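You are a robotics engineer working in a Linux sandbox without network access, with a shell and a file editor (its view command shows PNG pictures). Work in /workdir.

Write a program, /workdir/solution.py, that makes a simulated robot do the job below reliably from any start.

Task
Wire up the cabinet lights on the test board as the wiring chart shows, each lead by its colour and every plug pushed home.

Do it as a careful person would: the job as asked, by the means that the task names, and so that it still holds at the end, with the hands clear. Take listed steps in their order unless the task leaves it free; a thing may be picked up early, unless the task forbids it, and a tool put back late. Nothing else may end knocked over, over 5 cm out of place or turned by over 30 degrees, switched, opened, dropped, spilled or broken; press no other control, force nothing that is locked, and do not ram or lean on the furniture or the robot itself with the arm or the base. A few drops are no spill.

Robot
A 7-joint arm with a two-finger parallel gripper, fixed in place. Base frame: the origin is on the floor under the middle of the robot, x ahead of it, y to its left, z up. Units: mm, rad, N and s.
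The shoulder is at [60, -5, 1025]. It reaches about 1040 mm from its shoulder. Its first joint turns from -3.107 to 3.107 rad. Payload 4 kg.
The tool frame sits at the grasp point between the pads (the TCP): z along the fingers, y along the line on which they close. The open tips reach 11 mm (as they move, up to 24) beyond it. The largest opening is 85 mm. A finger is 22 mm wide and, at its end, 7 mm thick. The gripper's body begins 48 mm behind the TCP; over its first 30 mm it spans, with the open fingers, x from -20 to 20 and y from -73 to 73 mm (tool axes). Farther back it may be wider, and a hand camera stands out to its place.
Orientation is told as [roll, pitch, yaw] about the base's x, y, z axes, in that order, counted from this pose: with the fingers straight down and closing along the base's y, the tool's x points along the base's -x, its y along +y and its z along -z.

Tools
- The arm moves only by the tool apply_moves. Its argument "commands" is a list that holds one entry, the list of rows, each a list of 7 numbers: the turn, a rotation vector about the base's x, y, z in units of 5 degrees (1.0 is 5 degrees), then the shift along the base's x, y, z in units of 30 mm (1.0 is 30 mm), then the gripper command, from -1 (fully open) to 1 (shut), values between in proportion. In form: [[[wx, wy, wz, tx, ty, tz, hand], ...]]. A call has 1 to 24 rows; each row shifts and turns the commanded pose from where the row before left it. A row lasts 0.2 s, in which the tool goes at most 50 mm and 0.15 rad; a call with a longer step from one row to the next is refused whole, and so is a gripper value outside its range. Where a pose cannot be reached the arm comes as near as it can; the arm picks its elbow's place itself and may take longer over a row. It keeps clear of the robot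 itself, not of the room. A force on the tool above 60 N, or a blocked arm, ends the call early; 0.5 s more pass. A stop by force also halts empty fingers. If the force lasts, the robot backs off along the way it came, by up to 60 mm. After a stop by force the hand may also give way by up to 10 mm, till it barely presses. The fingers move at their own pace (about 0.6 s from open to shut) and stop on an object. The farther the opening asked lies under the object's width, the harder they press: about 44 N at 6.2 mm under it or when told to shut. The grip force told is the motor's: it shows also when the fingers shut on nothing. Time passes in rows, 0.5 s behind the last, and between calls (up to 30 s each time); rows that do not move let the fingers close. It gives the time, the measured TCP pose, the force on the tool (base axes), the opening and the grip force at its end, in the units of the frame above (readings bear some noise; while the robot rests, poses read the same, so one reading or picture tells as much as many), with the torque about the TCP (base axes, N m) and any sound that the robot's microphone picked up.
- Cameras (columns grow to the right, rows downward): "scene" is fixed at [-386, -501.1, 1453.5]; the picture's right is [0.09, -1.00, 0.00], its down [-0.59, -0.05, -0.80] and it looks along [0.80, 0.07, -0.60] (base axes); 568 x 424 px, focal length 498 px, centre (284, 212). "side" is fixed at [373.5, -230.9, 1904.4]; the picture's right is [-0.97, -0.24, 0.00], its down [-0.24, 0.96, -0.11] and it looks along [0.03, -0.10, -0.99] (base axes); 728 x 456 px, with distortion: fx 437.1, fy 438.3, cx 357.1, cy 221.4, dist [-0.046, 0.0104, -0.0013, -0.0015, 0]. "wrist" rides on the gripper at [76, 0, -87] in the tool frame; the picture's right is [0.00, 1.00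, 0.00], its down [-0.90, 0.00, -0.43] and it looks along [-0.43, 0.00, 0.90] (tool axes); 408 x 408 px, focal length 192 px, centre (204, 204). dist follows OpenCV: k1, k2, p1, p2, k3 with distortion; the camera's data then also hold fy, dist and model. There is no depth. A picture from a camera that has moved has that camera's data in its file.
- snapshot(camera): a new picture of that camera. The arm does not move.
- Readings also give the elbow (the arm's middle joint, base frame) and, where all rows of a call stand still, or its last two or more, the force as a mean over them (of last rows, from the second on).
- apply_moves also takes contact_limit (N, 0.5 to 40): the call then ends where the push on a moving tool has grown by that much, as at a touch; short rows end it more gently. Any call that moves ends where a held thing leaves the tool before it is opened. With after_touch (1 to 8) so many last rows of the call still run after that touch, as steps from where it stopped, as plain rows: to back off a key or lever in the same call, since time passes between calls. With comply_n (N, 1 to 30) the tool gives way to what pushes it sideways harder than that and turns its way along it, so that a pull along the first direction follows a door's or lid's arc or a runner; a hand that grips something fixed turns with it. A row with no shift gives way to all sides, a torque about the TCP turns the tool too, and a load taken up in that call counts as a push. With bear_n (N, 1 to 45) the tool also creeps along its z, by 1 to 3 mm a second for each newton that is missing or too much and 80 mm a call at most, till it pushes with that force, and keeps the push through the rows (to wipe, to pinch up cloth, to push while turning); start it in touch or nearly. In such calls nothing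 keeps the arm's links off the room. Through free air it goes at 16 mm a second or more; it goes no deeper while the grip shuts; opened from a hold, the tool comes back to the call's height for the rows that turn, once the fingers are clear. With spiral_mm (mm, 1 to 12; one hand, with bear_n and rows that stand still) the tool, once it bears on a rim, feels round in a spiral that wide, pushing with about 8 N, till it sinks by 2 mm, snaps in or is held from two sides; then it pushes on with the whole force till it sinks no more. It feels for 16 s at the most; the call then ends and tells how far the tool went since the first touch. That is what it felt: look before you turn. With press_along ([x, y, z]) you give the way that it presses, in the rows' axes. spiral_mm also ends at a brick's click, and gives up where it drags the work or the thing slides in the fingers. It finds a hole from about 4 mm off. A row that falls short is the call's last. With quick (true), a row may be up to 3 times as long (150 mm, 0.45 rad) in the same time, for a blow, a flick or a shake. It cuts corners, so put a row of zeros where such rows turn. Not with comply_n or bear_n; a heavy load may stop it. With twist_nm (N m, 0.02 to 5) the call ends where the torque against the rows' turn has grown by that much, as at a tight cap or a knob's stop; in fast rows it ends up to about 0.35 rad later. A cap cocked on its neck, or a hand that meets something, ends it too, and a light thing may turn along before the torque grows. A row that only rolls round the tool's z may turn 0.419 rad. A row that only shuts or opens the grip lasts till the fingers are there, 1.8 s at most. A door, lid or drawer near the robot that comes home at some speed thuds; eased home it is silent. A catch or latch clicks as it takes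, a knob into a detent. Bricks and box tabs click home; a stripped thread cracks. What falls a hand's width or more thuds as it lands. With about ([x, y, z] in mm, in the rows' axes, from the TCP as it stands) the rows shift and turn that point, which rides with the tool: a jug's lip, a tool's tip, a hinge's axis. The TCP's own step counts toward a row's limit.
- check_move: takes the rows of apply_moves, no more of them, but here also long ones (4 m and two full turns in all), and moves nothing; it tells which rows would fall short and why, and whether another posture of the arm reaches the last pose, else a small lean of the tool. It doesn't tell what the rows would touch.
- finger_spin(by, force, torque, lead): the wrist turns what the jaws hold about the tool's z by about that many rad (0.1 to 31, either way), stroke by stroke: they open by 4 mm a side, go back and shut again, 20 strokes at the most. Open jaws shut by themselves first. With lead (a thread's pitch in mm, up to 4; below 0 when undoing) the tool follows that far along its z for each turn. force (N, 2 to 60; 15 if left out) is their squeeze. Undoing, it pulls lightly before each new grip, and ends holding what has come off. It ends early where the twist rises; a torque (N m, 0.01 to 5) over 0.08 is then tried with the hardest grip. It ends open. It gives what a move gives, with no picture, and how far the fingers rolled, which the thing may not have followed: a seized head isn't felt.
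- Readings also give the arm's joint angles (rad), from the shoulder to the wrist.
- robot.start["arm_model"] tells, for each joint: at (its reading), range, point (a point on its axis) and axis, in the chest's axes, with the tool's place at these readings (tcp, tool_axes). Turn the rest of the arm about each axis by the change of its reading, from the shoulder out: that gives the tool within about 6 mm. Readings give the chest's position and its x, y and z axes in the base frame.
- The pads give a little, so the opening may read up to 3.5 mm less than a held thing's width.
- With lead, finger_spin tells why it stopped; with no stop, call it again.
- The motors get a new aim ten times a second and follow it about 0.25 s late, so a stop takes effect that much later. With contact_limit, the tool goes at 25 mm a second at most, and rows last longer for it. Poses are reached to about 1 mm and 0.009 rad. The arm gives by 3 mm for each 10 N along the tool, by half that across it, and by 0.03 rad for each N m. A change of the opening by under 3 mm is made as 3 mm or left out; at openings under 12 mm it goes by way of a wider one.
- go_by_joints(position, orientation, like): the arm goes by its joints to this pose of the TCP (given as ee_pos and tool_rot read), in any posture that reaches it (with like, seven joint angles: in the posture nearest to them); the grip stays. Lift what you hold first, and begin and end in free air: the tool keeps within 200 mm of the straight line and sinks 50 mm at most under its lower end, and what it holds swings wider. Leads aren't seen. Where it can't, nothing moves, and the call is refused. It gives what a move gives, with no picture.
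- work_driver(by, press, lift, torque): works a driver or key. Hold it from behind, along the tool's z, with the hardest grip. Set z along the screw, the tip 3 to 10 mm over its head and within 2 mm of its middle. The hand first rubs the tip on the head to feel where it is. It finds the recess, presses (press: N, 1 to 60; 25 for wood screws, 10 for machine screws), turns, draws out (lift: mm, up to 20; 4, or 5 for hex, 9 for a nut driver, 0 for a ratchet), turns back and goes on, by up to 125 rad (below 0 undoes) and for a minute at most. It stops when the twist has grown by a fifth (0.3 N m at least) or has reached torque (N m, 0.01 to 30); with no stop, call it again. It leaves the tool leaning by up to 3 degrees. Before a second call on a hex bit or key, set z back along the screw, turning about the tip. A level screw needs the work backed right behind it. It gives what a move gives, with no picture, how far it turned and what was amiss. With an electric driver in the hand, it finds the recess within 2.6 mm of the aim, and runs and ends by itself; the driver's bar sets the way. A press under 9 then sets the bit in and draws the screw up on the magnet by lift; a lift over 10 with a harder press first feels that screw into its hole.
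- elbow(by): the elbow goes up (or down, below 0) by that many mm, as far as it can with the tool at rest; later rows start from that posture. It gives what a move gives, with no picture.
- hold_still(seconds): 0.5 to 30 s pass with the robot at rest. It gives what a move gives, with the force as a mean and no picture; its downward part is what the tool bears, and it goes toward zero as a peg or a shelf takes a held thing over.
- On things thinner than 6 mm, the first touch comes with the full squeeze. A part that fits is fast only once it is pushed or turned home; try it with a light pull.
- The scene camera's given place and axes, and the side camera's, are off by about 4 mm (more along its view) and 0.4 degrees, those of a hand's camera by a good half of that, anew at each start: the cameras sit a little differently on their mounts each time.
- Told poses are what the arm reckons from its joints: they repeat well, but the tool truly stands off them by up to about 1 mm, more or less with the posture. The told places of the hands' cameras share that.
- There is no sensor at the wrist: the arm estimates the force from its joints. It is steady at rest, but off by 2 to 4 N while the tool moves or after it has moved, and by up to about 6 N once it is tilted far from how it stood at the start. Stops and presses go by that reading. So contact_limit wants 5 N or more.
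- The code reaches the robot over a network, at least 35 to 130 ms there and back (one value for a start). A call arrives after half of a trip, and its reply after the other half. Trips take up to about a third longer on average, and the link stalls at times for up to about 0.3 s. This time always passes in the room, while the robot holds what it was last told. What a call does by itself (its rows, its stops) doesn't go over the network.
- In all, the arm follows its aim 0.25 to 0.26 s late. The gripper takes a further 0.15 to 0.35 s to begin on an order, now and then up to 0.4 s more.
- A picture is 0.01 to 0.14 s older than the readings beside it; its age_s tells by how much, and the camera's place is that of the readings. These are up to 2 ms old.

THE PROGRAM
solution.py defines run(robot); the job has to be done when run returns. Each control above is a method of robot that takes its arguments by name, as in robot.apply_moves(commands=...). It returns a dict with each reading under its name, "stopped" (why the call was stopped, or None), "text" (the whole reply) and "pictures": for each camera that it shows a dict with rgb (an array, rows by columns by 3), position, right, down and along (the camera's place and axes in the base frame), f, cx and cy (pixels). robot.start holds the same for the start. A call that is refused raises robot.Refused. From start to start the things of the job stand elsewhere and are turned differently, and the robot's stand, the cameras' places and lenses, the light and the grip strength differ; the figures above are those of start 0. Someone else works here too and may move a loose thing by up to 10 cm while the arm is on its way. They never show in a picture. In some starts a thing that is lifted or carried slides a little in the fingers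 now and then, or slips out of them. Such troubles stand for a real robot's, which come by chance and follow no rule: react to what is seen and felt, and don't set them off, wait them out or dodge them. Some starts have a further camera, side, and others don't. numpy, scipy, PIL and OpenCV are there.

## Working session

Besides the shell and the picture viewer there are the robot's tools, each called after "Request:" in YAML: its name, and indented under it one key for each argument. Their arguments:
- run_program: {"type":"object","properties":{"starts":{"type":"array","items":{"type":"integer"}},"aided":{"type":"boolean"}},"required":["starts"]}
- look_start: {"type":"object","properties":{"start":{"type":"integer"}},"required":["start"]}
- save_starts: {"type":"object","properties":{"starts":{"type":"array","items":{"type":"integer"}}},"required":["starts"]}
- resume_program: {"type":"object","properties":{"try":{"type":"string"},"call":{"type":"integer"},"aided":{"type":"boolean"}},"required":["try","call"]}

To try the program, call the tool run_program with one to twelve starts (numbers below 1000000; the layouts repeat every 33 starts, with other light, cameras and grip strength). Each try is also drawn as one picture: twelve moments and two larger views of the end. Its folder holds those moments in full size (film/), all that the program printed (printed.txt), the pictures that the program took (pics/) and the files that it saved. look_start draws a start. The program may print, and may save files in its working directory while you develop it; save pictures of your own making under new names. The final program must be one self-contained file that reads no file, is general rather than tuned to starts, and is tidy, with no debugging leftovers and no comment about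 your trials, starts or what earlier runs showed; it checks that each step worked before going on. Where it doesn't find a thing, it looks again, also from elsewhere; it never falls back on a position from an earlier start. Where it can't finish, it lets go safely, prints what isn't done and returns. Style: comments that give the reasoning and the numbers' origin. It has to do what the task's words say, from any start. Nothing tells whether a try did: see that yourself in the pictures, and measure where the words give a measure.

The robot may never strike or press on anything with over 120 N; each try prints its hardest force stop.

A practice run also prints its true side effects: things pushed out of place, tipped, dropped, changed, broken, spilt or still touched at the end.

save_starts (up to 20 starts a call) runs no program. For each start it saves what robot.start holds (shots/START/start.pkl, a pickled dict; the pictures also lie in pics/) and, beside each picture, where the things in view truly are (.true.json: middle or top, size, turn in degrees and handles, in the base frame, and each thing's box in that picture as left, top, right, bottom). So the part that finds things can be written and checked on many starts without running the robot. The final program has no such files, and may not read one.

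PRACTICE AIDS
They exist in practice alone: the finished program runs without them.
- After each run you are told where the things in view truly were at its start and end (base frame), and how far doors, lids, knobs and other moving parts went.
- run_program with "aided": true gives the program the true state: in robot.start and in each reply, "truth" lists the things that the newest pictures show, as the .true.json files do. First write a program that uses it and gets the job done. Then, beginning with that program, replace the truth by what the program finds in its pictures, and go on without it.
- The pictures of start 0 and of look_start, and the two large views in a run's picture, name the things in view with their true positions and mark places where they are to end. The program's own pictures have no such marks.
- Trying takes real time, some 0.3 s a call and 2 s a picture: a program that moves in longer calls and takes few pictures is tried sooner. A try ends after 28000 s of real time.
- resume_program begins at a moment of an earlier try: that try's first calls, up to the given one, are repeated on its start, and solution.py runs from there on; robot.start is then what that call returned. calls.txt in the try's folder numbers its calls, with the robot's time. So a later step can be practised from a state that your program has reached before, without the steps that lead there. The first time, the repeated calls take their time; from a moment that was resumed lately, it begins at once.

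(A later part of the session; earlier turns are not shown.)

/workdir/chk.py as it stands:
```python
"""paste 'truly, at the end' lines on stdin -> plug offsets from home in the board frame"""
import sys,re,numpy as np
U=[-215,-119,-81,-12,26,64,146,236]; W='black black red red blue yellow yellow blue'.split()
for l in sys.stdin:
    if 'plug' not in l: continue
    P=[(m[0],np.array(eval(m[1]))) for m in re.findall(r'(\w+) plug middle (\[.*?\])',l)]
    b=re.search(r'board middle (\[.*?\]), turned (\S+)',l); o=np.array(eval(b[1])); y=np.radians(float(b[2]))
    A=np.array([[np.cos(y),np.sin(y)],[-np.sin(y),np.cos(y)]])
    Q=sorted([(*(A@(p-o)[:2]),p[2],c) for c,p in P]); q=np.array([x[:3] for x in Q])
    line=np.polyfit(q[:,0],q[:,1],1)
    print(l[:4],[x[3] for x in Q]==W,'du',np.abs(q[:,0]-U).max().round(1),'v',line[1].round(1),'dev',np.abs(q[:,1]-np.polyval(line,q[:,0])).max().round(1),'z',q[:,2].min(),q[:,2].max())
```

View /workdir/runs/026_start611033/film.png

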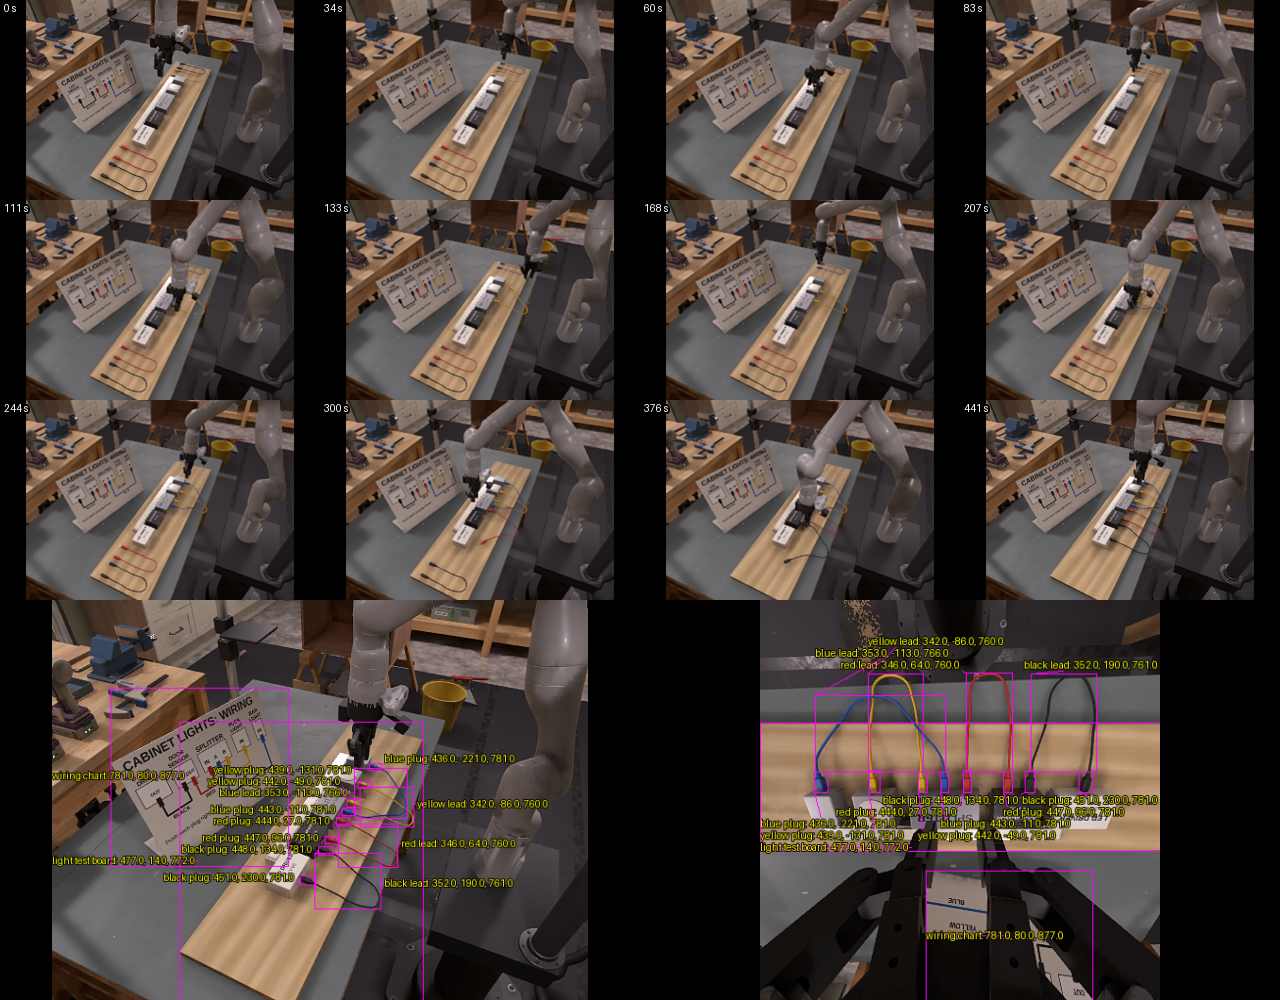

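Request:
run_program:
  starts: [612036,613039,614042,615045,616048,617051,618054,619057,620060,621063,622066,623069]

```text
start 612036: the program ran to its end; ended at 441 s after 217 calls; force stops 0; side effects: none; picture: runs/027_start612036/film.png
truly, at the start (base frame, mm): black lead middle [688.0, -151.0, 763.0]; black plug middle [783.0, -196.0, 767.0], turned -131.0 degrees; black plug middle [747.0, -238.0, 767.0], turned -131.0 degrees; red lead middle [629.0, -219.0, 763.0]; red plug middle [725.0, -264.0, 767.0], turned -131.0 degrees; red plug middle [688.0, -307.0, 767.0], turned -131.0 degrees; blue lead middle [146.0, -779.0, 763.0]; blue plug middle [242.0, -825.0, 767.0], turned -131.0 degrees; blue plug middle [205.0, -867.0, 767.0], turned -131.0 degrees; yellow lead middle [205.0, -711.0, 763.0]; yellow plug middle [300.0, -756.0, 767.0], turned -131.0 degrees; yellow plug middle [264.0, -799.0, 767.0], turned -131.0 degrees; light test board middle [440.0, -485.0, 772.0], turned -131.0 degrees
truly, at the end (base frame, mm): black lead middle [452.0, -269.0, 761.0]; black plug middle [555.0, -300.0, 781.0], turned -130.0 degrees; black plug middle [492.0, -373.0, 781.0], turned -130.0 degrees; red lead middle [369.0, -363.0, 761.0]; red plug middle [468.0, -402.0, 781.0], turned -131.0 degrees; red plug middle [423.0, -454.0, 781.0], turned -131.0 degrees; blue lead middle [264.0, -505.0, 767.0]; blue plug middle [398.0, -483.0, 781.0], turned -130.0 degrees; blue plug middle [261.0, -642.0, 781.0], turned -131.0 degrees; yellow lead middle [271.0, -478.0, 761.0]; yellow plug middle [373.0, -511.0, 781.0], turned -131.0 degrees; yellow plug middle [319.0, -573.0, 781.0], turned -131.0 degrees; light test board middle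 [440.0, -485.0, 772.0], turned -131.0 degrees; wiring chart middle [620.0, -647.0, 877.0], turned -134.0 degrees
truly, parts that move: laser bracket slides from 0 (shut) to 160 (open) mm: -0 at the start, -0 to -0 on the way, -0 at the end

start 613039: the program ran to its end; ended at 460 s after 227 calls; force stops 0; side effects: none; picture: runs/027_start613039/film.png
truly, at the start (base frame, mm): black lead middle [717.0, -111.0, 763.0]; black plug middle [815.0, -152.0, 767.0], turned -128.0 degrees; black plug middle [780.0, -196.0, 767.0], turned -128.0 degrees; red lead middle [661.0, -181.0, 763.0]; red plug middle [759.0, -222.0, 767.0], turned -128.0 degrees; red plug middle [724.0, -266.0, 767.0], turned -128.0 degrees; blue lead middle [202.0, -762.0, 763.0]; blue plug middle [300.0, -803.0, 767.0], turned -128.0 degrees; blue plug middle [265.0, -847.0, 767.0], turned -128.0 degrees; yellow lead middle [258.0, -691.0, 763.0]; yellow plug middle [356.0, -732.0, 767.0], turned -128.0 degrees; yellow plug middle [321.0, -776.0, 767.0], turned -128.0 degrees; light test board middle [484.0, -455.0, 772.0], turned -128.0 degrees
truly, at the end (base frame, mm): black lead middle [487.0, -238.0, 762.0]; black plug middle [591.0, -265.0, 781.0], turned -128.0 degrees; black plug middle [531.0, -341.0, 781.0], turned -129.0 degrees; red lead middle [408.0, -336.0, 761.0]; red plug middle [508.0, -371.0, 781.0], turned -129.0 degrees; red plug middle [465.0, -425.0, 781.0], turned -128.0 degrees; blue lead middle [309.0, -483.0, 767.0]; blue plug middle [441.0, -455.0, 781.0], turned -128.0 degrees; blue plug middle [311.0, -619.0, 781.0], turned -129.0 degrees; yellow lead middle [315.0, -455.0, 761.0]; yellow plug middle [418.0, -484.0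, 781.0], turned -128.0 degrees; yellow plug middle [367.0, -549.0, 781.0], turned -128.0 degrees; light test board middle [484.0, -455.0, 772.0], turned -128.0 degrees; wiring chart middle [694.0, -653.0, 877.0], turned -131.0 degrees
truly, parts that move: laser bracket slides from 0 (shut) to 160 (open) mm: -0 at the start, -0 to -0 on the way, -0 at the end; laser pole crank turns from 0 (shut) to 2880 (open) degrees: -0 at the start, -0 to -0 on the way, -0 at the end

start 614042: the program ran to its end; ended at 443 s after 223 calls; force stops 0; side effects: none; picture: runs/027_start614042/film.png
truly, at the start (base frame, mm): black lead middle [702.0, -146.0, 763.0]; black plug middle [792.0, -201.0, 767.0], turned -137.0 degrees; black plug middle [752.0, -239.0, 767.0], turned -137.0 degrees; red lead middle [636.0, -208.0, 763.0]; red plug middle [727.0, -263.0, 767.0], turned -137.0 degrees; red plug middle [686.0, -301.0, 767.0], turned -137.0 degrees; blue lead middle [99.0, -717.0, 763.0]; blue plug middle [190.0, -771.0, 767.0], turned -137.0 degrees; blue plug middle [149.0, -810.0, 767.0], turned -137.0 degrees; yellow lead middle [164.0, -655.0, 763.0]; yellow plug middle [255.0, -710.0, 767.0], turned -137.0 degrees; yellow plug middle [214.0, -748.0, 767.0], turned -137.0 degrees; light test board middle [421.0, -453.0, 772.0], turned -137.0 degrees
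truly, at the end (base frame, mm): black lead middle [456.0, -240.0, 760.0]; black plug middle [554.0, -281.0, 781.0], turned -136.0 degrees; black plug middle [485.0, -347.0, 781.0], turned -136.0 degrees; red lead middle [364.0, -326.0, 759.0]; red plug middle [457.0, -373.0, 781.0], turned -136.0 degrees; red plug middle [407.0, -421.0, 781.0], turned -137.0 degrees; blue lead middle [244.0, -457.0, 766.0]; blue plug middle [379.0, -447.0, 781.0], turned -136.0 degrees; blue plug middle [227.0, -591.0, 781.0], turned -137.0 degrees; yellow lead middle [255.0, -430.0, 759.0]; yellow plug middle [352.0, -473.0, 781.0], turned -137.0 degrees; yellow plug middle [292.0, -530.0, 781.0], turned -137.0 degrees; light test board middle [421.0, -453.0, 772.0], turned -137.0 degrees; wiring chart middle [565.0, -722.0, 877.0], turned -132.0 degrees

start 615045: the program ran to its end; ended at 432 s after 221 calls; force stops 0; side effects: none; picture: runs/027_start615045/film.png
truly, at the start (base frame, mm): black lead middle [591.0, -119.0, 763.0]; black plug middle [684.0, -169.0, 767.0], turned -134.0 degrees; black plug middle [645.0, -210.0, 767.0], turned -134.0 degrees; red lead middle [528.0, -183.0, 763.0]; red plug middle [621.0, -234.0, 767.0], turned -134.0 degrees; red plug middle [582.0, -274.0, 767.0], turned -134.0 degrees; blue lead middle [14.0, -715.0, 763.0]; blue plug middle [106.0, -766.0, 767.0], turned -134.0 degrees; blue plug middle [67.0, -806.0, 767.0], turned -134.0 degrees; yellow lead middle [76.0, -650.0, 763.0]; yellow plug middle [169.0, -701.0, 767.0], turned -134.0 degrees; yellow plug middle [130.0, -741.0, 767.0], turned -134.0 degrees; light test board middle [324.0, -438.0, 772.0], turned -134.0 degrees
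truly, at the end (base frame, mm): black lead middle [349.0, -223.0, 761.0]; black plug middle [450.0, -260.0, 781.0], turned -134.0 degrees; black plug middle [383.0, -329.0, 781.0], turned -134.0 degrees; red lead middle [261.0, -312.0, 761.0]; red plug middle [356.0, -356.0, 781.0], turned -134.0 degrees; red plug middle [308.0, -406.0, 781.0], turned -134.0 degrees; blue lead middle [147.0, -448.0, 766.0]; blue plug middle [282.0, -433.0, 781.0], turned -134.0 degrees; blue plug middle [136.0, -584.0, 781.0], turned -135.0 degrees; yellow lead middle [156.0, -421.0, 761.0]; yellow plug middle [256.0, -461.0, 781.0], turned -134.0 degrees; yellow plug middle [199.0, -519.0, 781.0], turned -134.0 degrees; light test board middle [324.0, -438.0, 772.0], turned -134.0 degrees; wiring chart middle [578.0, -596.0, 877.0], turned -133.0 degrees

start 616048: the program ran to its end; ended at 424 s after 223 calls; force stops 0; side effects: none; picture: runs/027_start616048/film.png
truly, at the start (base frame, mm): black lead middle [704.0, -76.0, 763.0]; black plug middle [793.0, -134.0, 767.0], turned -139.0 degrees; black plug middle [751.0, -171.0, 767.0], turned -139.0 degrees; red lead middle [637.0, -135.0, 763.0]; red plug middle [725.0, -193.0, 767.0], turned -139.0 degrees; red plug middle [683.0, -230.0, 767.0], turned -139.0 degrees; blue lead middle [80.0, -623.0, 763.0]; blue plug middle [168.0, -681.0, 767.0], turned -139.0 degrees; blue plug middle [126.0, -718.0, 767.0], turned -139.0 degrees; yellow lead middle [148.0, -564.0, 763.0]; yellow plug middle [236.0, -622.0, 767.0], turned -139.0 degrees; yellow plug middle [194.0, -659.0, 767.0], turned -139.0 degrees; light test board middle [412.0, -372.0, 772.0], turned -139.0 degrees
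truly, at the end (base frame, mm): black lead middle [455.0, -160.0, 762.0]; black plug middle [552.0, -205.0, 781.0], turned -139.0 degrees; black plug middle [480.0, -269.0, 781.0], turned -139.0 degrees; red lead middle [359.0, -242.0, 761.0]; red plug middle [451.0, -294.0, 781.0], turned -139.0 degrees; red plug middle [399.0, -339.0, 781.0], turned -139.0 degrees; blue lead middle [235.0, -368.0, 767.0]; blue plug middle [371.0, -364.0, 781.0], turned -138.0 degrees; blue plug middle [213.0, -502.0, 781.0], turned -139.0 degrees; yellow lead middle [246.0, -342.0, 761.0]; yellow plug middle [342.0, -389.0, 781.0], turned -139.0 degrees; yellow plug middle [280.0, -443.0, 781.0], turned -139.0 degrees; light test board middle [412.0, -372.0, 772.0], turned -139.0 degrees; wiring chart middle [672.0, -517.0, 877.0], turned -135.0 degrees

start 617051: the program ran to its end; ended at 431 s after 221 calls; force stops 0; side effects: none; picture: runs/027_start617051/film.png
truly, at the start (base frame, mm): black lead middle [728.0, -107.0, 763.0]; black plug middle [816.0, -165.0, 767.0], turned -139.0 degrees; black plug middle [774.0, -202.0, 767.0], turned -139.0 degrees; red lead middle [660.0, -166.0, 763.0]; red plug middle [749.0, -224.0, 767.0], turned -139.0 degrees; red plug middle [707.0, -261.0, 767.0], turned -139.0 degrees; blue lead middle [104.0, -654.0, 763.0]; blue plug middle [192.0, -712.0, 767.0], turned -139.0 degrees; blue plug middle [150.0, -749.0, 767.0], turned -139.0 degrees; yellow lead middle [172.0, -595.0, 763.0]; yellow plug middle [260.0, -653.0, 767.0], turned -139.0 degrees; yellow plug middle [218.0, -690.0, 767.0], turned -139.0 degrees
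truly, at the end (base frame, mm): black lead middle [477.0, -192.0, 761.0]; black plug middle [576.0, -236.0, 780.0], turned -139.0 degrees; black plug middle [504.0, -300.0, 781.0], turned -139.0 degrees; red lead middle [383.0, -273.0, 761.0]; red plug middle [475.0, -325.0, 781.0], turned -139.0 degrees; red plug middle [423.0, -371.0, 781.0], turned -139.0 degrees; blue lead middle [259.0, -401.0, 766.0]; blue plug middle [395.0, -396.0, 781.0], turned -138.0 degrees; blue plug middle [237.0, -534.0, 781.0], turned -139.0 degrees; yellow lead middle [270.0, -373.0, 760.0]; yellow plug middle [366.0, -421.0, 781.0], turned -139.0 degrees; yellow plug middle [305.0, -475.0, 781.0], turned -139.0 degrees; light test board middle [436.0, -404.0, 772.0], turned -139.0 degrees; wiring chart middle [603.0, -609.0, 877.0], turned -136.0 degrees

start 618054: the program ran to its end; ended at 435 s after 223 calls; force stops 0; side effects: none; picture: runs/027_start618054/film.png
truly, at the start (base frame, mm): black lead middle [669.0, 7.0, 763.0]; black plug middle [758.0, -49.0, 767.0], turned -138.0 degrees; black plug middle [717.0, -87.0, 767.0], turned -138.0 degrees; red lead middle [602.0, -53.0, 763.0]; red plug middle [692.0, -110.0, 767.0], turned -138.0 degrees; red plug middle [650.0, -147.0, 767.0], turned -138.0 degrees; blue lead middle [55.0, -551.0, 763.0]; blue plug middle [144.0, -608.0, 767.0], turned -138.0 degrees; blue plug middle [103.0, -645.0, 767.0], turned -138.0 degrees; yellow lead middle [121.0, -490.0, 763.0]; yellow plug middle [211.0, -547.0, 767.0], turned -138.0 degrees; yellow plug middle [169.0, -585.0, 767.0], turned -138.0 degrees; light test board middle [382.0, -294.0, 772.0], turned -138.0 degrees; wiring chart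 middle [666.0, -454.0, 877.0], turned -143.0 degrees
truly, at the end (base frame, mm): black lead middle [421.0, -81.0, 761.0]; black plug middle [519.0, -125.0, 781.0], turned -138.0 degrees; black plug middle [448.0, -189.0, 781.0], turned -138.0 degrees; red lead middle [327.0, -165.0, 760.0]; red plug middle [420.0, -215.0, 781.0], turned -138.0 degrees; red plug middle [369.0, -261.0, 781.0], turned -138.0 degrees; blue lead middle [205.0, -294.0, 766.0]; blue plug middle [340.0, -287.0, 781.0], turned -137.0 degrees; blue plug middle [185.0, -428.0, 781.0], turned -138.0 degrees; yellow lead middle [216.0, -267.0, 759.0]; yellow plug middle [312.0, -313.0, 781.0], turned -138.0 degrees; yellow plug middle [252.0, -368.0, 781.0], turned -138.0 degrees; light test board middle [382.0, -294.0, 772.0], turned -138.0 degrees; wiring chart middle [666.0, -454.0, 877.0], turned -143.0 degrees

start 619057: the program ran to its end; ended at 441 s after 223 calls; force stops 0; side effects: none; picture: runs/027_start619057/film.png
truly, at the start (base frame, mm): black lead middle [609.0, -31.0, 763.0]; black plug middle [698.0, -88.0, 767.0], turned -138.0 degrees; black plug middle [657.0, -125.0, 767.0], turned -138.0 degrees; red lead middle [542.0, -91.0, 763.0]; red plug middle [632.0, -148.0, 767.0], turned -138.0 degrees; red plug middle [590.0, -186.0, 767.0], turned -138.0 degrees; blue lead middle [-5.0, -589.0, 763.0]; blue plug middle [84.0, -645.0, 767.0], turned -138.0 degrees; blue plug middle [42.0, -683.0, 767.0], turned -138.0 degrees; yellow lead middle [61.0, -528.0, 763.0]; yellow plug middle [150.0, -585.0, 767.0], turned -138.0 degrees; yellow plug middle [109.0, -623.0, 767.0], turned -138.0 degrees; light test board middle [322.0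, -332.0, 772.0], turned -138.0 degrees
truly, at the end (base frame, mm): black lead middle [363.0, -119.0, 760.0]; black plug middle [459.0, -163.0, 781.0], turned -138.0 degrees; black plug middle [388.0, -228.0, 781.0], turned -138.0 degrees; red lead middle [268.0, -203.0, 759.0]; red plug middle [360.0, -253.0, 781.0], turned -138.0 degrees; red plug middle [309.0, -300.0, 781.0], turned -138.0 degrees; blue lead middle [145.0, -331.0, 766.0]; blue plug middle [280.0, -325.0, 781.0], turned -137.0 degrees; blue plug middle [125.0, -466.0, 781.0], turned -139.0 degrees; yellow lead middle [156.0, -305.0, 759.0]; yellow plug middle [252.0, -351.0, 781.0], turned -138.0 degrees; yellow plug middle [192.0, -406.0, 781.0], turned -138.0 degrees; light test board middle [322.0, -332.0, 772.0], turned -138.0 degrees

start 620060: the program ran to its end; ended at 425 s after 220 calls; force stops 0; side effects: none; picture: runs/027_start620060/film.png
truly, at the start (base frame, mm): black lead middle [443.0, 246.0, 763.0]; black plug middle [545.0, 272.0, 767.0], turned -91.0 degrees; black plug middle [544.0, 216.0, 767.0], turned -91.0 degrees; red lead middle [441.0, 156.0, 763.0]; red plug middle [544.0, 182.0, 767.0], turned -91.0 degrees; red plug middle [543.0, 126.0, 767.0], turned -91.0 degrees; blue lead middle [430.0, -584.0, 763.0]; blue plug middle [532.0, -558.0, 767.0], turned -91.0 degrees; blue plug middle [531.0, -614.0, 767.0], turned -91.0 degrees; yellow lead middle [431.0, -494.0, 763.0]; yellow plug middle [533.0, -468.0, 767.0], turned -91.0 degrees; yellow plug middle [533.0, -524.0, 767.0], turned -91.0 degrees; light test board middle [466.0, -170.0, 772.0], turned -91.0 degrees
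truly, at the end (base frame, mm): black lead middle [338.0, 5.0, 760.0]; black plug middle [437.0, 46.0, 781.0], turned -91.0 degrees; black plug middle [435.0, -50.0, 781.0], turned -91.0 degrees; red lead middle [335.0, -121.0, 759.0]; red plug middle [434.0, -88.0, 781.0], turned -91.0 degrees; red plug middle [433.0, -157.0, 781.0], turned -91.0 degrees; blue lead middle [345.0, -299.0, 766.0]; blue plug middle [433.0, -195.0, 781.0], turned -90.0 degrees; blue plug middle [429.0, -405.0, 781.0], turned -92.0 degrees; yellow lead middle [333.0, -272.0, 759.0]; yellow plug middle [432.0, -233.0, 781.0], turned -91.0 degrees; yellow plug middle [431.0, -315.0, 781.0], turned -91.0 degrees; light test board middle [467.0, -170.0, 772.0], turned -91.0 degrees; wiring chart middle [787.0, -251.0, 877.0], turned -106.0 degrees

start 621063: the program ran to its end; ended at 446 s after 224 calls; force stops 0; side effects: none; picture: runs/027_start621063/film.png
truly, at the start (base frame, mm): black lead middle [34.0, 632.0, 763.0]; black plug middle [82.0, 726.0, 767.0], turned -42.0 degrees; black plug middle [123.0, 688.0, 767.0], turned -42.0 degrees; red lead middle [100.0, 571.0, 763.0]; red plug middle [148.0, 665.0, 767.0], turned -42.0 degrees; red plug middle [190.0, 628.0, 767.0], turned -42.0 degrees; blue lead middle [648.0, 73.0, 763.0]; blue plug middle [696.0, 168.0, 767.0], turned -42.0 degrees; blue plug middle [737.0, 130.0, 767.0], turned -42.0 degrees; yellow lead middle [581.0, 134.0, 763.0]; yellow plug middle [629.0, 228.0, 767.0], turned -42.0 degrees; yellow plug middle [670.0, 190.0, 767.0], turned -42.0 degrees; light test board middle [361.0, 375.0, 772.0], turned -42.0 degrees
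truly, at the end (base frame, mm): black lead middle [146.0, 394.0, 760.0]; black plug middle [180.0, 495.0, 781.0], turned -42.0 degrees; black plug middle [252.0, 431.0, 781.0], turned -42.0 degrees; red lead middle [239.0, 309.0, 759.0]; red plug middle [280.0, 406.0, 781.0], turned -42.0 degrees; red plug middle [331.0, 359.0, 781.0], turned -42.0 degrees; blue lead middle [380.0, 199.0, 766.0]; blue plug middle [359.0, 334.0, 781.0], turned -41.0 degrees; blue plug middle [515.0, 193.0, 781.0], turned -42.0 degrees; yellow lead middle [351.0, 208.0, 760.0]; yellow plug middle [387.0, 308.0, 781.0], turned -42.0 degrees; yellow plug middle [448.0, 254.0, 781.0], turned -42.0 degrees; light test board middle [362.0, 376.0, 772.0], turned -42.0 degrees; wiring chart middle [556.0, 649.0, 877.0], turned -37.0 degrees

start 622066: the program ran to its end; ended at 445 s after 220 calls; force stops 0; side effects: none; picture: runs/027_start622066/film.png
truly, at the start (base frame, mm): black lead middle [683.0, -167.0, 763.0]; black plug middle [770.0, -228.0, 767.0], turned -140.0 degrees; black plug middle [727.0, -263.0, 767.0], turned -140.0 degrees; red lead middle [614.0, -224.0, 763.0]; red plug middle [701.0, -285.0, 767.0], turned -140.0 degrees; red plug middle [657.0, -321.0, 767.0], turned -140.0 degrees; blue lead middle [44.0, -696.0, 763.0]; blue plug middle [131.0, -757.0, 767.0], turned -140.0 degrees; blue plug middle [87.0, -793.0, 767.0], turned -140.0 degrees; yellow lead middle [113.0, -639.0, 763.0]; yellow plug middle [200.0, -699.0, 767.0], turned -140.0 degrees; yellow plug middle [157.0, -735.0, 767.0], turned -140.0 degrees
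truly, at the end (base frame, mm): black lead middle [431.0, -244.0, 762.0]; black plug middle [528.0, -292.0, 781.0], turned -141.0 degrees; black plug middle [454.0, -353.0, 781.0], turned -140.0 degrees; red lead middle [333.0, -323.0, 761.0]; red plug middle [424.0, -378.0, 781.0], turned -140.0 degrees; red plug middle [371.0, -421.0, 780.0], turned -140.0 degrees; blue lead middle [206.0, -446.0, 766.0]; blue plug middle [342.0, -446.0, 781.0], turned -140.0 degrees; blue plug middle [180.0, -580.0, 781.0], turned -141.0 degrees; yellow lead middle [218.0, -420.0, 760.0]; yellow plug middle [313.0, -470.0, 781.0], turned -140.0 degrees; yellow plug middle [249.0, -522.0, 781.0], turned -141.0 degrees; light test board middle [383.0, -455.0, 772.0], turned -140.0 degrees; wiring chart middle [539.0, -724.0, 877.0], turned -124.0 degrees

start 623069: the program ran to its end; ended at 439 s after 228 calls; force stops 0; side effects: none; picture: runs/027_start623069/film.png
truly, at the start (base frame, mm): black lead middle [683.0, -179.0, 763.0]; black plug middle [776.0, -229.0, 767.0], turned -134.0 degrees; black plug middle [738.0, -269.0, 767.0], turned -134.0 degrees; red lead middle [621.0, -244.0, 763.0]; red plug middle [714.0, -294.0, 767.0], turned -134.0 degrees; red plug middle [676.0, -334.0, 767.0], turned -134.0 degrees; blue lead middle [111.0, -780.0, 763.0]; blue plug middle [204.0, -830.0, 767.0], turned -134.0 degrees; blue plug middle [166.0, -871.0, 767.0], turned -134.0 degrees; yellow lead middle [173.0, -715.0, 763.0]; yellow plug middle [266.0, -765.0, 767.0], turned -134.0 degrees; yellow plug middle [228.0, -806.0, 767.0], turned -134.0 degrees; light test board middle [419.0, -500.0, 772.0], turned -134.0 degrees
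truly, at the end (base frame, mm): black lead middle [442.0, -286.0, 761.0]; black plug middle [543.0, -322.0, 781.0], turned -133.0 degrees; black plug middle [477.0, -392.0, 781.0], turned -133.0 degrees; red lead middle [355.0, -376.0, 761.0]; red plug middle [451.0, -419.0, 781.0], turned -133.0 degrees; red plug middle [403.0, -469.0, 781.0], turned -133.0 degrees; blue lead middle [242.0, -513.0, 766.0]; blue plug middle [377.0, -497.0, 781.0], turned -133.0 degrees; blue plug middle [233.0, -649.0, 781.0], turned -134.0 degrees; yellow lead middle [251.0, -486.0, 761.0]; yellow plug middle [351.0, -524.0, 781.0], turned -133.0 degrees; yellow plug middle [295.0, -584.0, 781.0], turned -133.0 degrees; light test board middle [419.0, -501.0, 772.0], turned -133.0 degrees; wiring chart middle [612.0, -741.0, 877.0], turned -142.0 degrees
```

```bash
cd /workdir && cmp solution.py final_v3.py && echo same; ls runs | tail -14; cat runs/027_*/printed.txt | head; python chk.py <<'E'
2036 black plug middle [555.0, -300.0, 781.0], black plug middle [492.0, -373.0, 781.0], red plug middle [468.0, -402.0, 781.0], red plug middle [423.0, -454.0, 781.0], blue plug middle [398.0, -483.0, 781.0], blue plug middle [261.0, -642.0, 781.0], yellow plug middle [373.0, -511.0, 781.0], yellow plug middle [319.0, -573.0, 781.0], board middle [440.0, -485.0, 772.0], turned -131.0 degrees
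3039 black plug middle [591.0, -265.0, 781.0], black plug middle [531.0, -341.0, 781.0], red plug middle [508.0, -371.0, 781.0], red plug middle [465.0, -425.0, 781.0], blue plug middle [441.0, -455.0, 781.0], blue plug middle [311.0, -619.0, 781.0], yellow plug middle [418.0, -484.0, 781.0], yellow plug middle [367.0, -549.0, 781.0], board middle [484.0, -455.0, 772.0], turned -128.0 degrees
4042 black plug middle [554.0, -281.0, 781.0], black plug middle [485.0, -347.0, 781.0], red plug middle [457.0, -373.0, 781.0], red plug middle [407.0, -421.0, 781.0], blue plug middle [379.0, -447.0, 781.0], blue plug middle [227.0, -591.0, 781.0], yellow plug middle [352.0, -473.0, 781.0], yellow plug middle [292.0, -530.0, 781.0], board middle [421.0, -453.0, 772.0], turned -137.0 degrees
5045 black plug middle [450.0, -260.0, 781.0], black plug middle [383.0, -329.0, 781.0], red plug middle [356.0, -356.0, 781.0], red plug middle [308.0, -406.0, 781.0], blue plug middle [282.0, -433.0, 781.0], blue plug middle [136.0, -584.0, 781.0], yellow plug middle [256.0, -461.0, 781.0], yellow plug middle [199.0, -519.0, 781.0], board middle [324.0, -438.0, 772.0], turned -134.0 degrees
6048 black plug middle [552.0, -205.0, 781.0], black plug middle [480.0, -269.0, 781.0], red plug middle [451.0, -294.0, 781.0], red plug middle [399.0, -339.0, 781.0], blue plug middle [371.0, -364.0, 781.0], blue plug middle [213.0, -502.0, 781.0], yellow plug middle [342.0, -389.0, 781.0], yellow plug middle [280.0, -443.0, 781.0], board middle [412.0, -372.0, 772.0], turned -139.0 degrees
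7051 black plug middle [576.0, -236.0, 780.0], black plug middle [504.0, -300.0, 781.0], red plug middle [475.0, -325.0, 781.0], red plug middle [423.0, -371.0, 781.0], blue plug middle [395.0, -396.0, 781.0], blue plug middle [237.0, -534.0, 781.0], yellow plug middle [366.0, -421.0, 781.0], yellow plug middle [305.0, -475.0, 781.0], board middle [436.0, -404.0, 772.0], turned -139.0 degrees
8054 black plug middle [519.0, -125.0, 781.0], black plug middle [448.0, -189.0, 781.0], red plug middle [420.0, -215.0, 781.0], red plug middle [369.0, -261.0, 781.0], blue plug middle [340.0, -287.0, 781.0], blue plug middle [185.0, -428.0, 781.0], yellow plug middle [312.0, -313.0, 781.0], yellow plug middle [252.0, -368.0, 781.0], board middle [382.0, -294.0, 772.0], turned -138.0 degrees
9057 black plug middle [459.0, -163.0, 781.0], black plug middle [388.0, -228.0, 781.0], red plug middle [360.0, -253.0, 781.0], red plug middle [309.0, -300.0, 781.0], blue plug middle [280.0, -325.0, 781.0], blue plug middle [125.0, -466.0, 781.0], yellow plug middle [252.0, -351.0, 781.0], yellow plug middle [192.0, -406.0, 781.0], board middle [322.0, -332.0, 772.0], turned -138.0 degrees
0060 black plug middle [437.0, 46.0, 781.0], black plug middle [435.0, -50.0, 781.0], red plug middle [434.0, -88.0, 781.0], red plug middle [433.0, -157.0, 781.0], blue plug middle [433.0, -195.0, 781.0], blue plug middle [429.0, -405.0, 781.0], yellow plug middle [432.0, -233.0, 781.0], yellow plug middle [431.0, -315.0, 781.0], board middle [467.0, -170.0, 772.0], turned -91.0 degrees
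1063 black plug middle [180.0, 495.0, 781.0], black plug middle [252.0, 431.0, 781.0], red plug middle [280.0, 406.0, 781.0], red plug middle [331.0, 359.0, 781.0], blue plug middle [359.0, 334.0, 781.0], blue plug middle [515.0, 193.0, 781.0], yellow plug middle [387.0, 308.0, 781.0], yellow plug middle [448.0, 254.0, 781.0], board middle [362.0, 376.0, 772.0], turned -42.0 degrees
2066 black plug middle [528.0, -292.0, 781.0], black plug middle [454.0, -353.0, 781.0], red plug middle [424.0, -378.0, 781.0], red plug middle [371.0, -421.0, 780.0], blue plug middle [342.0, -446.0, 781.0], blue plug middle [180.0, -580.0, 781.0], yellow plug middle [313.0, -470.0, 781.0], yellow plug middle [249.0, -522.0, 781.0], board middle [383.0, -455.0, 772.0], turned -140.0 degrees
3069 black plug middle [543.0, -322.0, 781.0], black plug middle [477.0, -392.0, 781.0], red plug middle [451.0, -419.0, 781.0], red plug middle [403.0, -469.0, 781.0], blue plug middle [377.0, -497.0, 781.0], blue plug middle [233.0, -649.0, 781.0], yellow plug middle [351.0, -524.0, 781.0], yellow plug middle [295.0, -584.0, 781.0], board middle [419.0, -501.0, 772.0], turned -133.0 degrees
r233 black plug middle [490.0, 37.0, 781.0], black plug middle [499.0, -58.0, 781.0], red plug middle [502.0, -96.0, 781.0], red plug middle [508.0, -165.0, 781.0], blue plug middle [511.0, -203.0, 781.0], blue plug middle [529.0, -412.0, 781.0], yellow plug middle [514.0, -241.0, 781.0], yellow plug middle [521.0, -322.0, 780.0], board middle [542.0, -174.0, 772.0], turned -85.0 degrees
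r842 black plug middle [500.0, -186.0, 781.0], black plug middle [439.0, -260.0, 781.0], red plug middle [415.0, -289.0, 781.0], red plug middle [372.0, -343.0, 781.0], blue plug middle [348.0, -373.0, 781.0], blue plug middle [215.0, -535.0, 781.0], yellow plug middle [324.0, -402.0, 781.0], yellow plug middle [272.0, -466.0, 781.0], board middle [390.0, -373.0, 772.0], turned -129.0 degrees
r277 black plug middle [527.0, -292.0, 782.0], black plug middle [453.0, -353.0, 781.0], red plug middle [424.0, -378.0, 781.0], red plug middle [371.0, -422.0, 781.0], blue plug middle [342.0, -446.0, 781.0], blue plug middle [180.0, -580.0, 781.0], yellow plug middle [312.0, -470.0, 781.0], yellow plug middle [249.0, -522.0, 781.0], board middle [383.0, -455.0, 772.0], turned -140.0 degrees
E
```

```text
same
026_start610030
026_start611033
027_start612036
027_start613039
027_start614042
027_start615045
027_start616048
027_start617051
027_start618054
027_start619057
027_start620060
027_start621063
027_start622066
027_start623069
2036 True du 0.4 v -33.5 dev 0.7 z 781.0 781.0
3039 True du 0.6 v -33.7 dev 0.4 z 781.0 781.0
4042 True du 0.9 v -33.1 dev 0.3 z 781.0 781.0
5045 True du 0.9 v -33.5 dev 0.6 z 781.0 781.0
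6048 True du 0.5 v -33.2 dev 0.4 z 781.0 781.0
7051 True du 0.9 v -33.4 dev 0.4 z 780.0 781.0
8054 True du 0.7 v -33.1 dev 0.4 z 781.0 781.0
9057 True du 0.7 v -32.9 dev 0.5 z 781.0 781.0
0060 True du 0.4 v -33.9 dev 0.4 z 781.0 781.0
1063 True du 0.5 v -33.2 dev 0.5 z 781.0 781.0
2066 True du 1.0 v -33.3 dev 0.5 z 780.0 781.0
3069 True du 0.9 v -33.2 dev 0.4 z 781.0 781.0
r233 True du 0.4 v -33.4 dev 0.4 z 780.0 781.0
r842 True du 0.5 v -33.0 dev 0.6 z 781.0 781.0
r277 True du 0.4 v -33.5 dev 0.5 z 781.0 782.0
```

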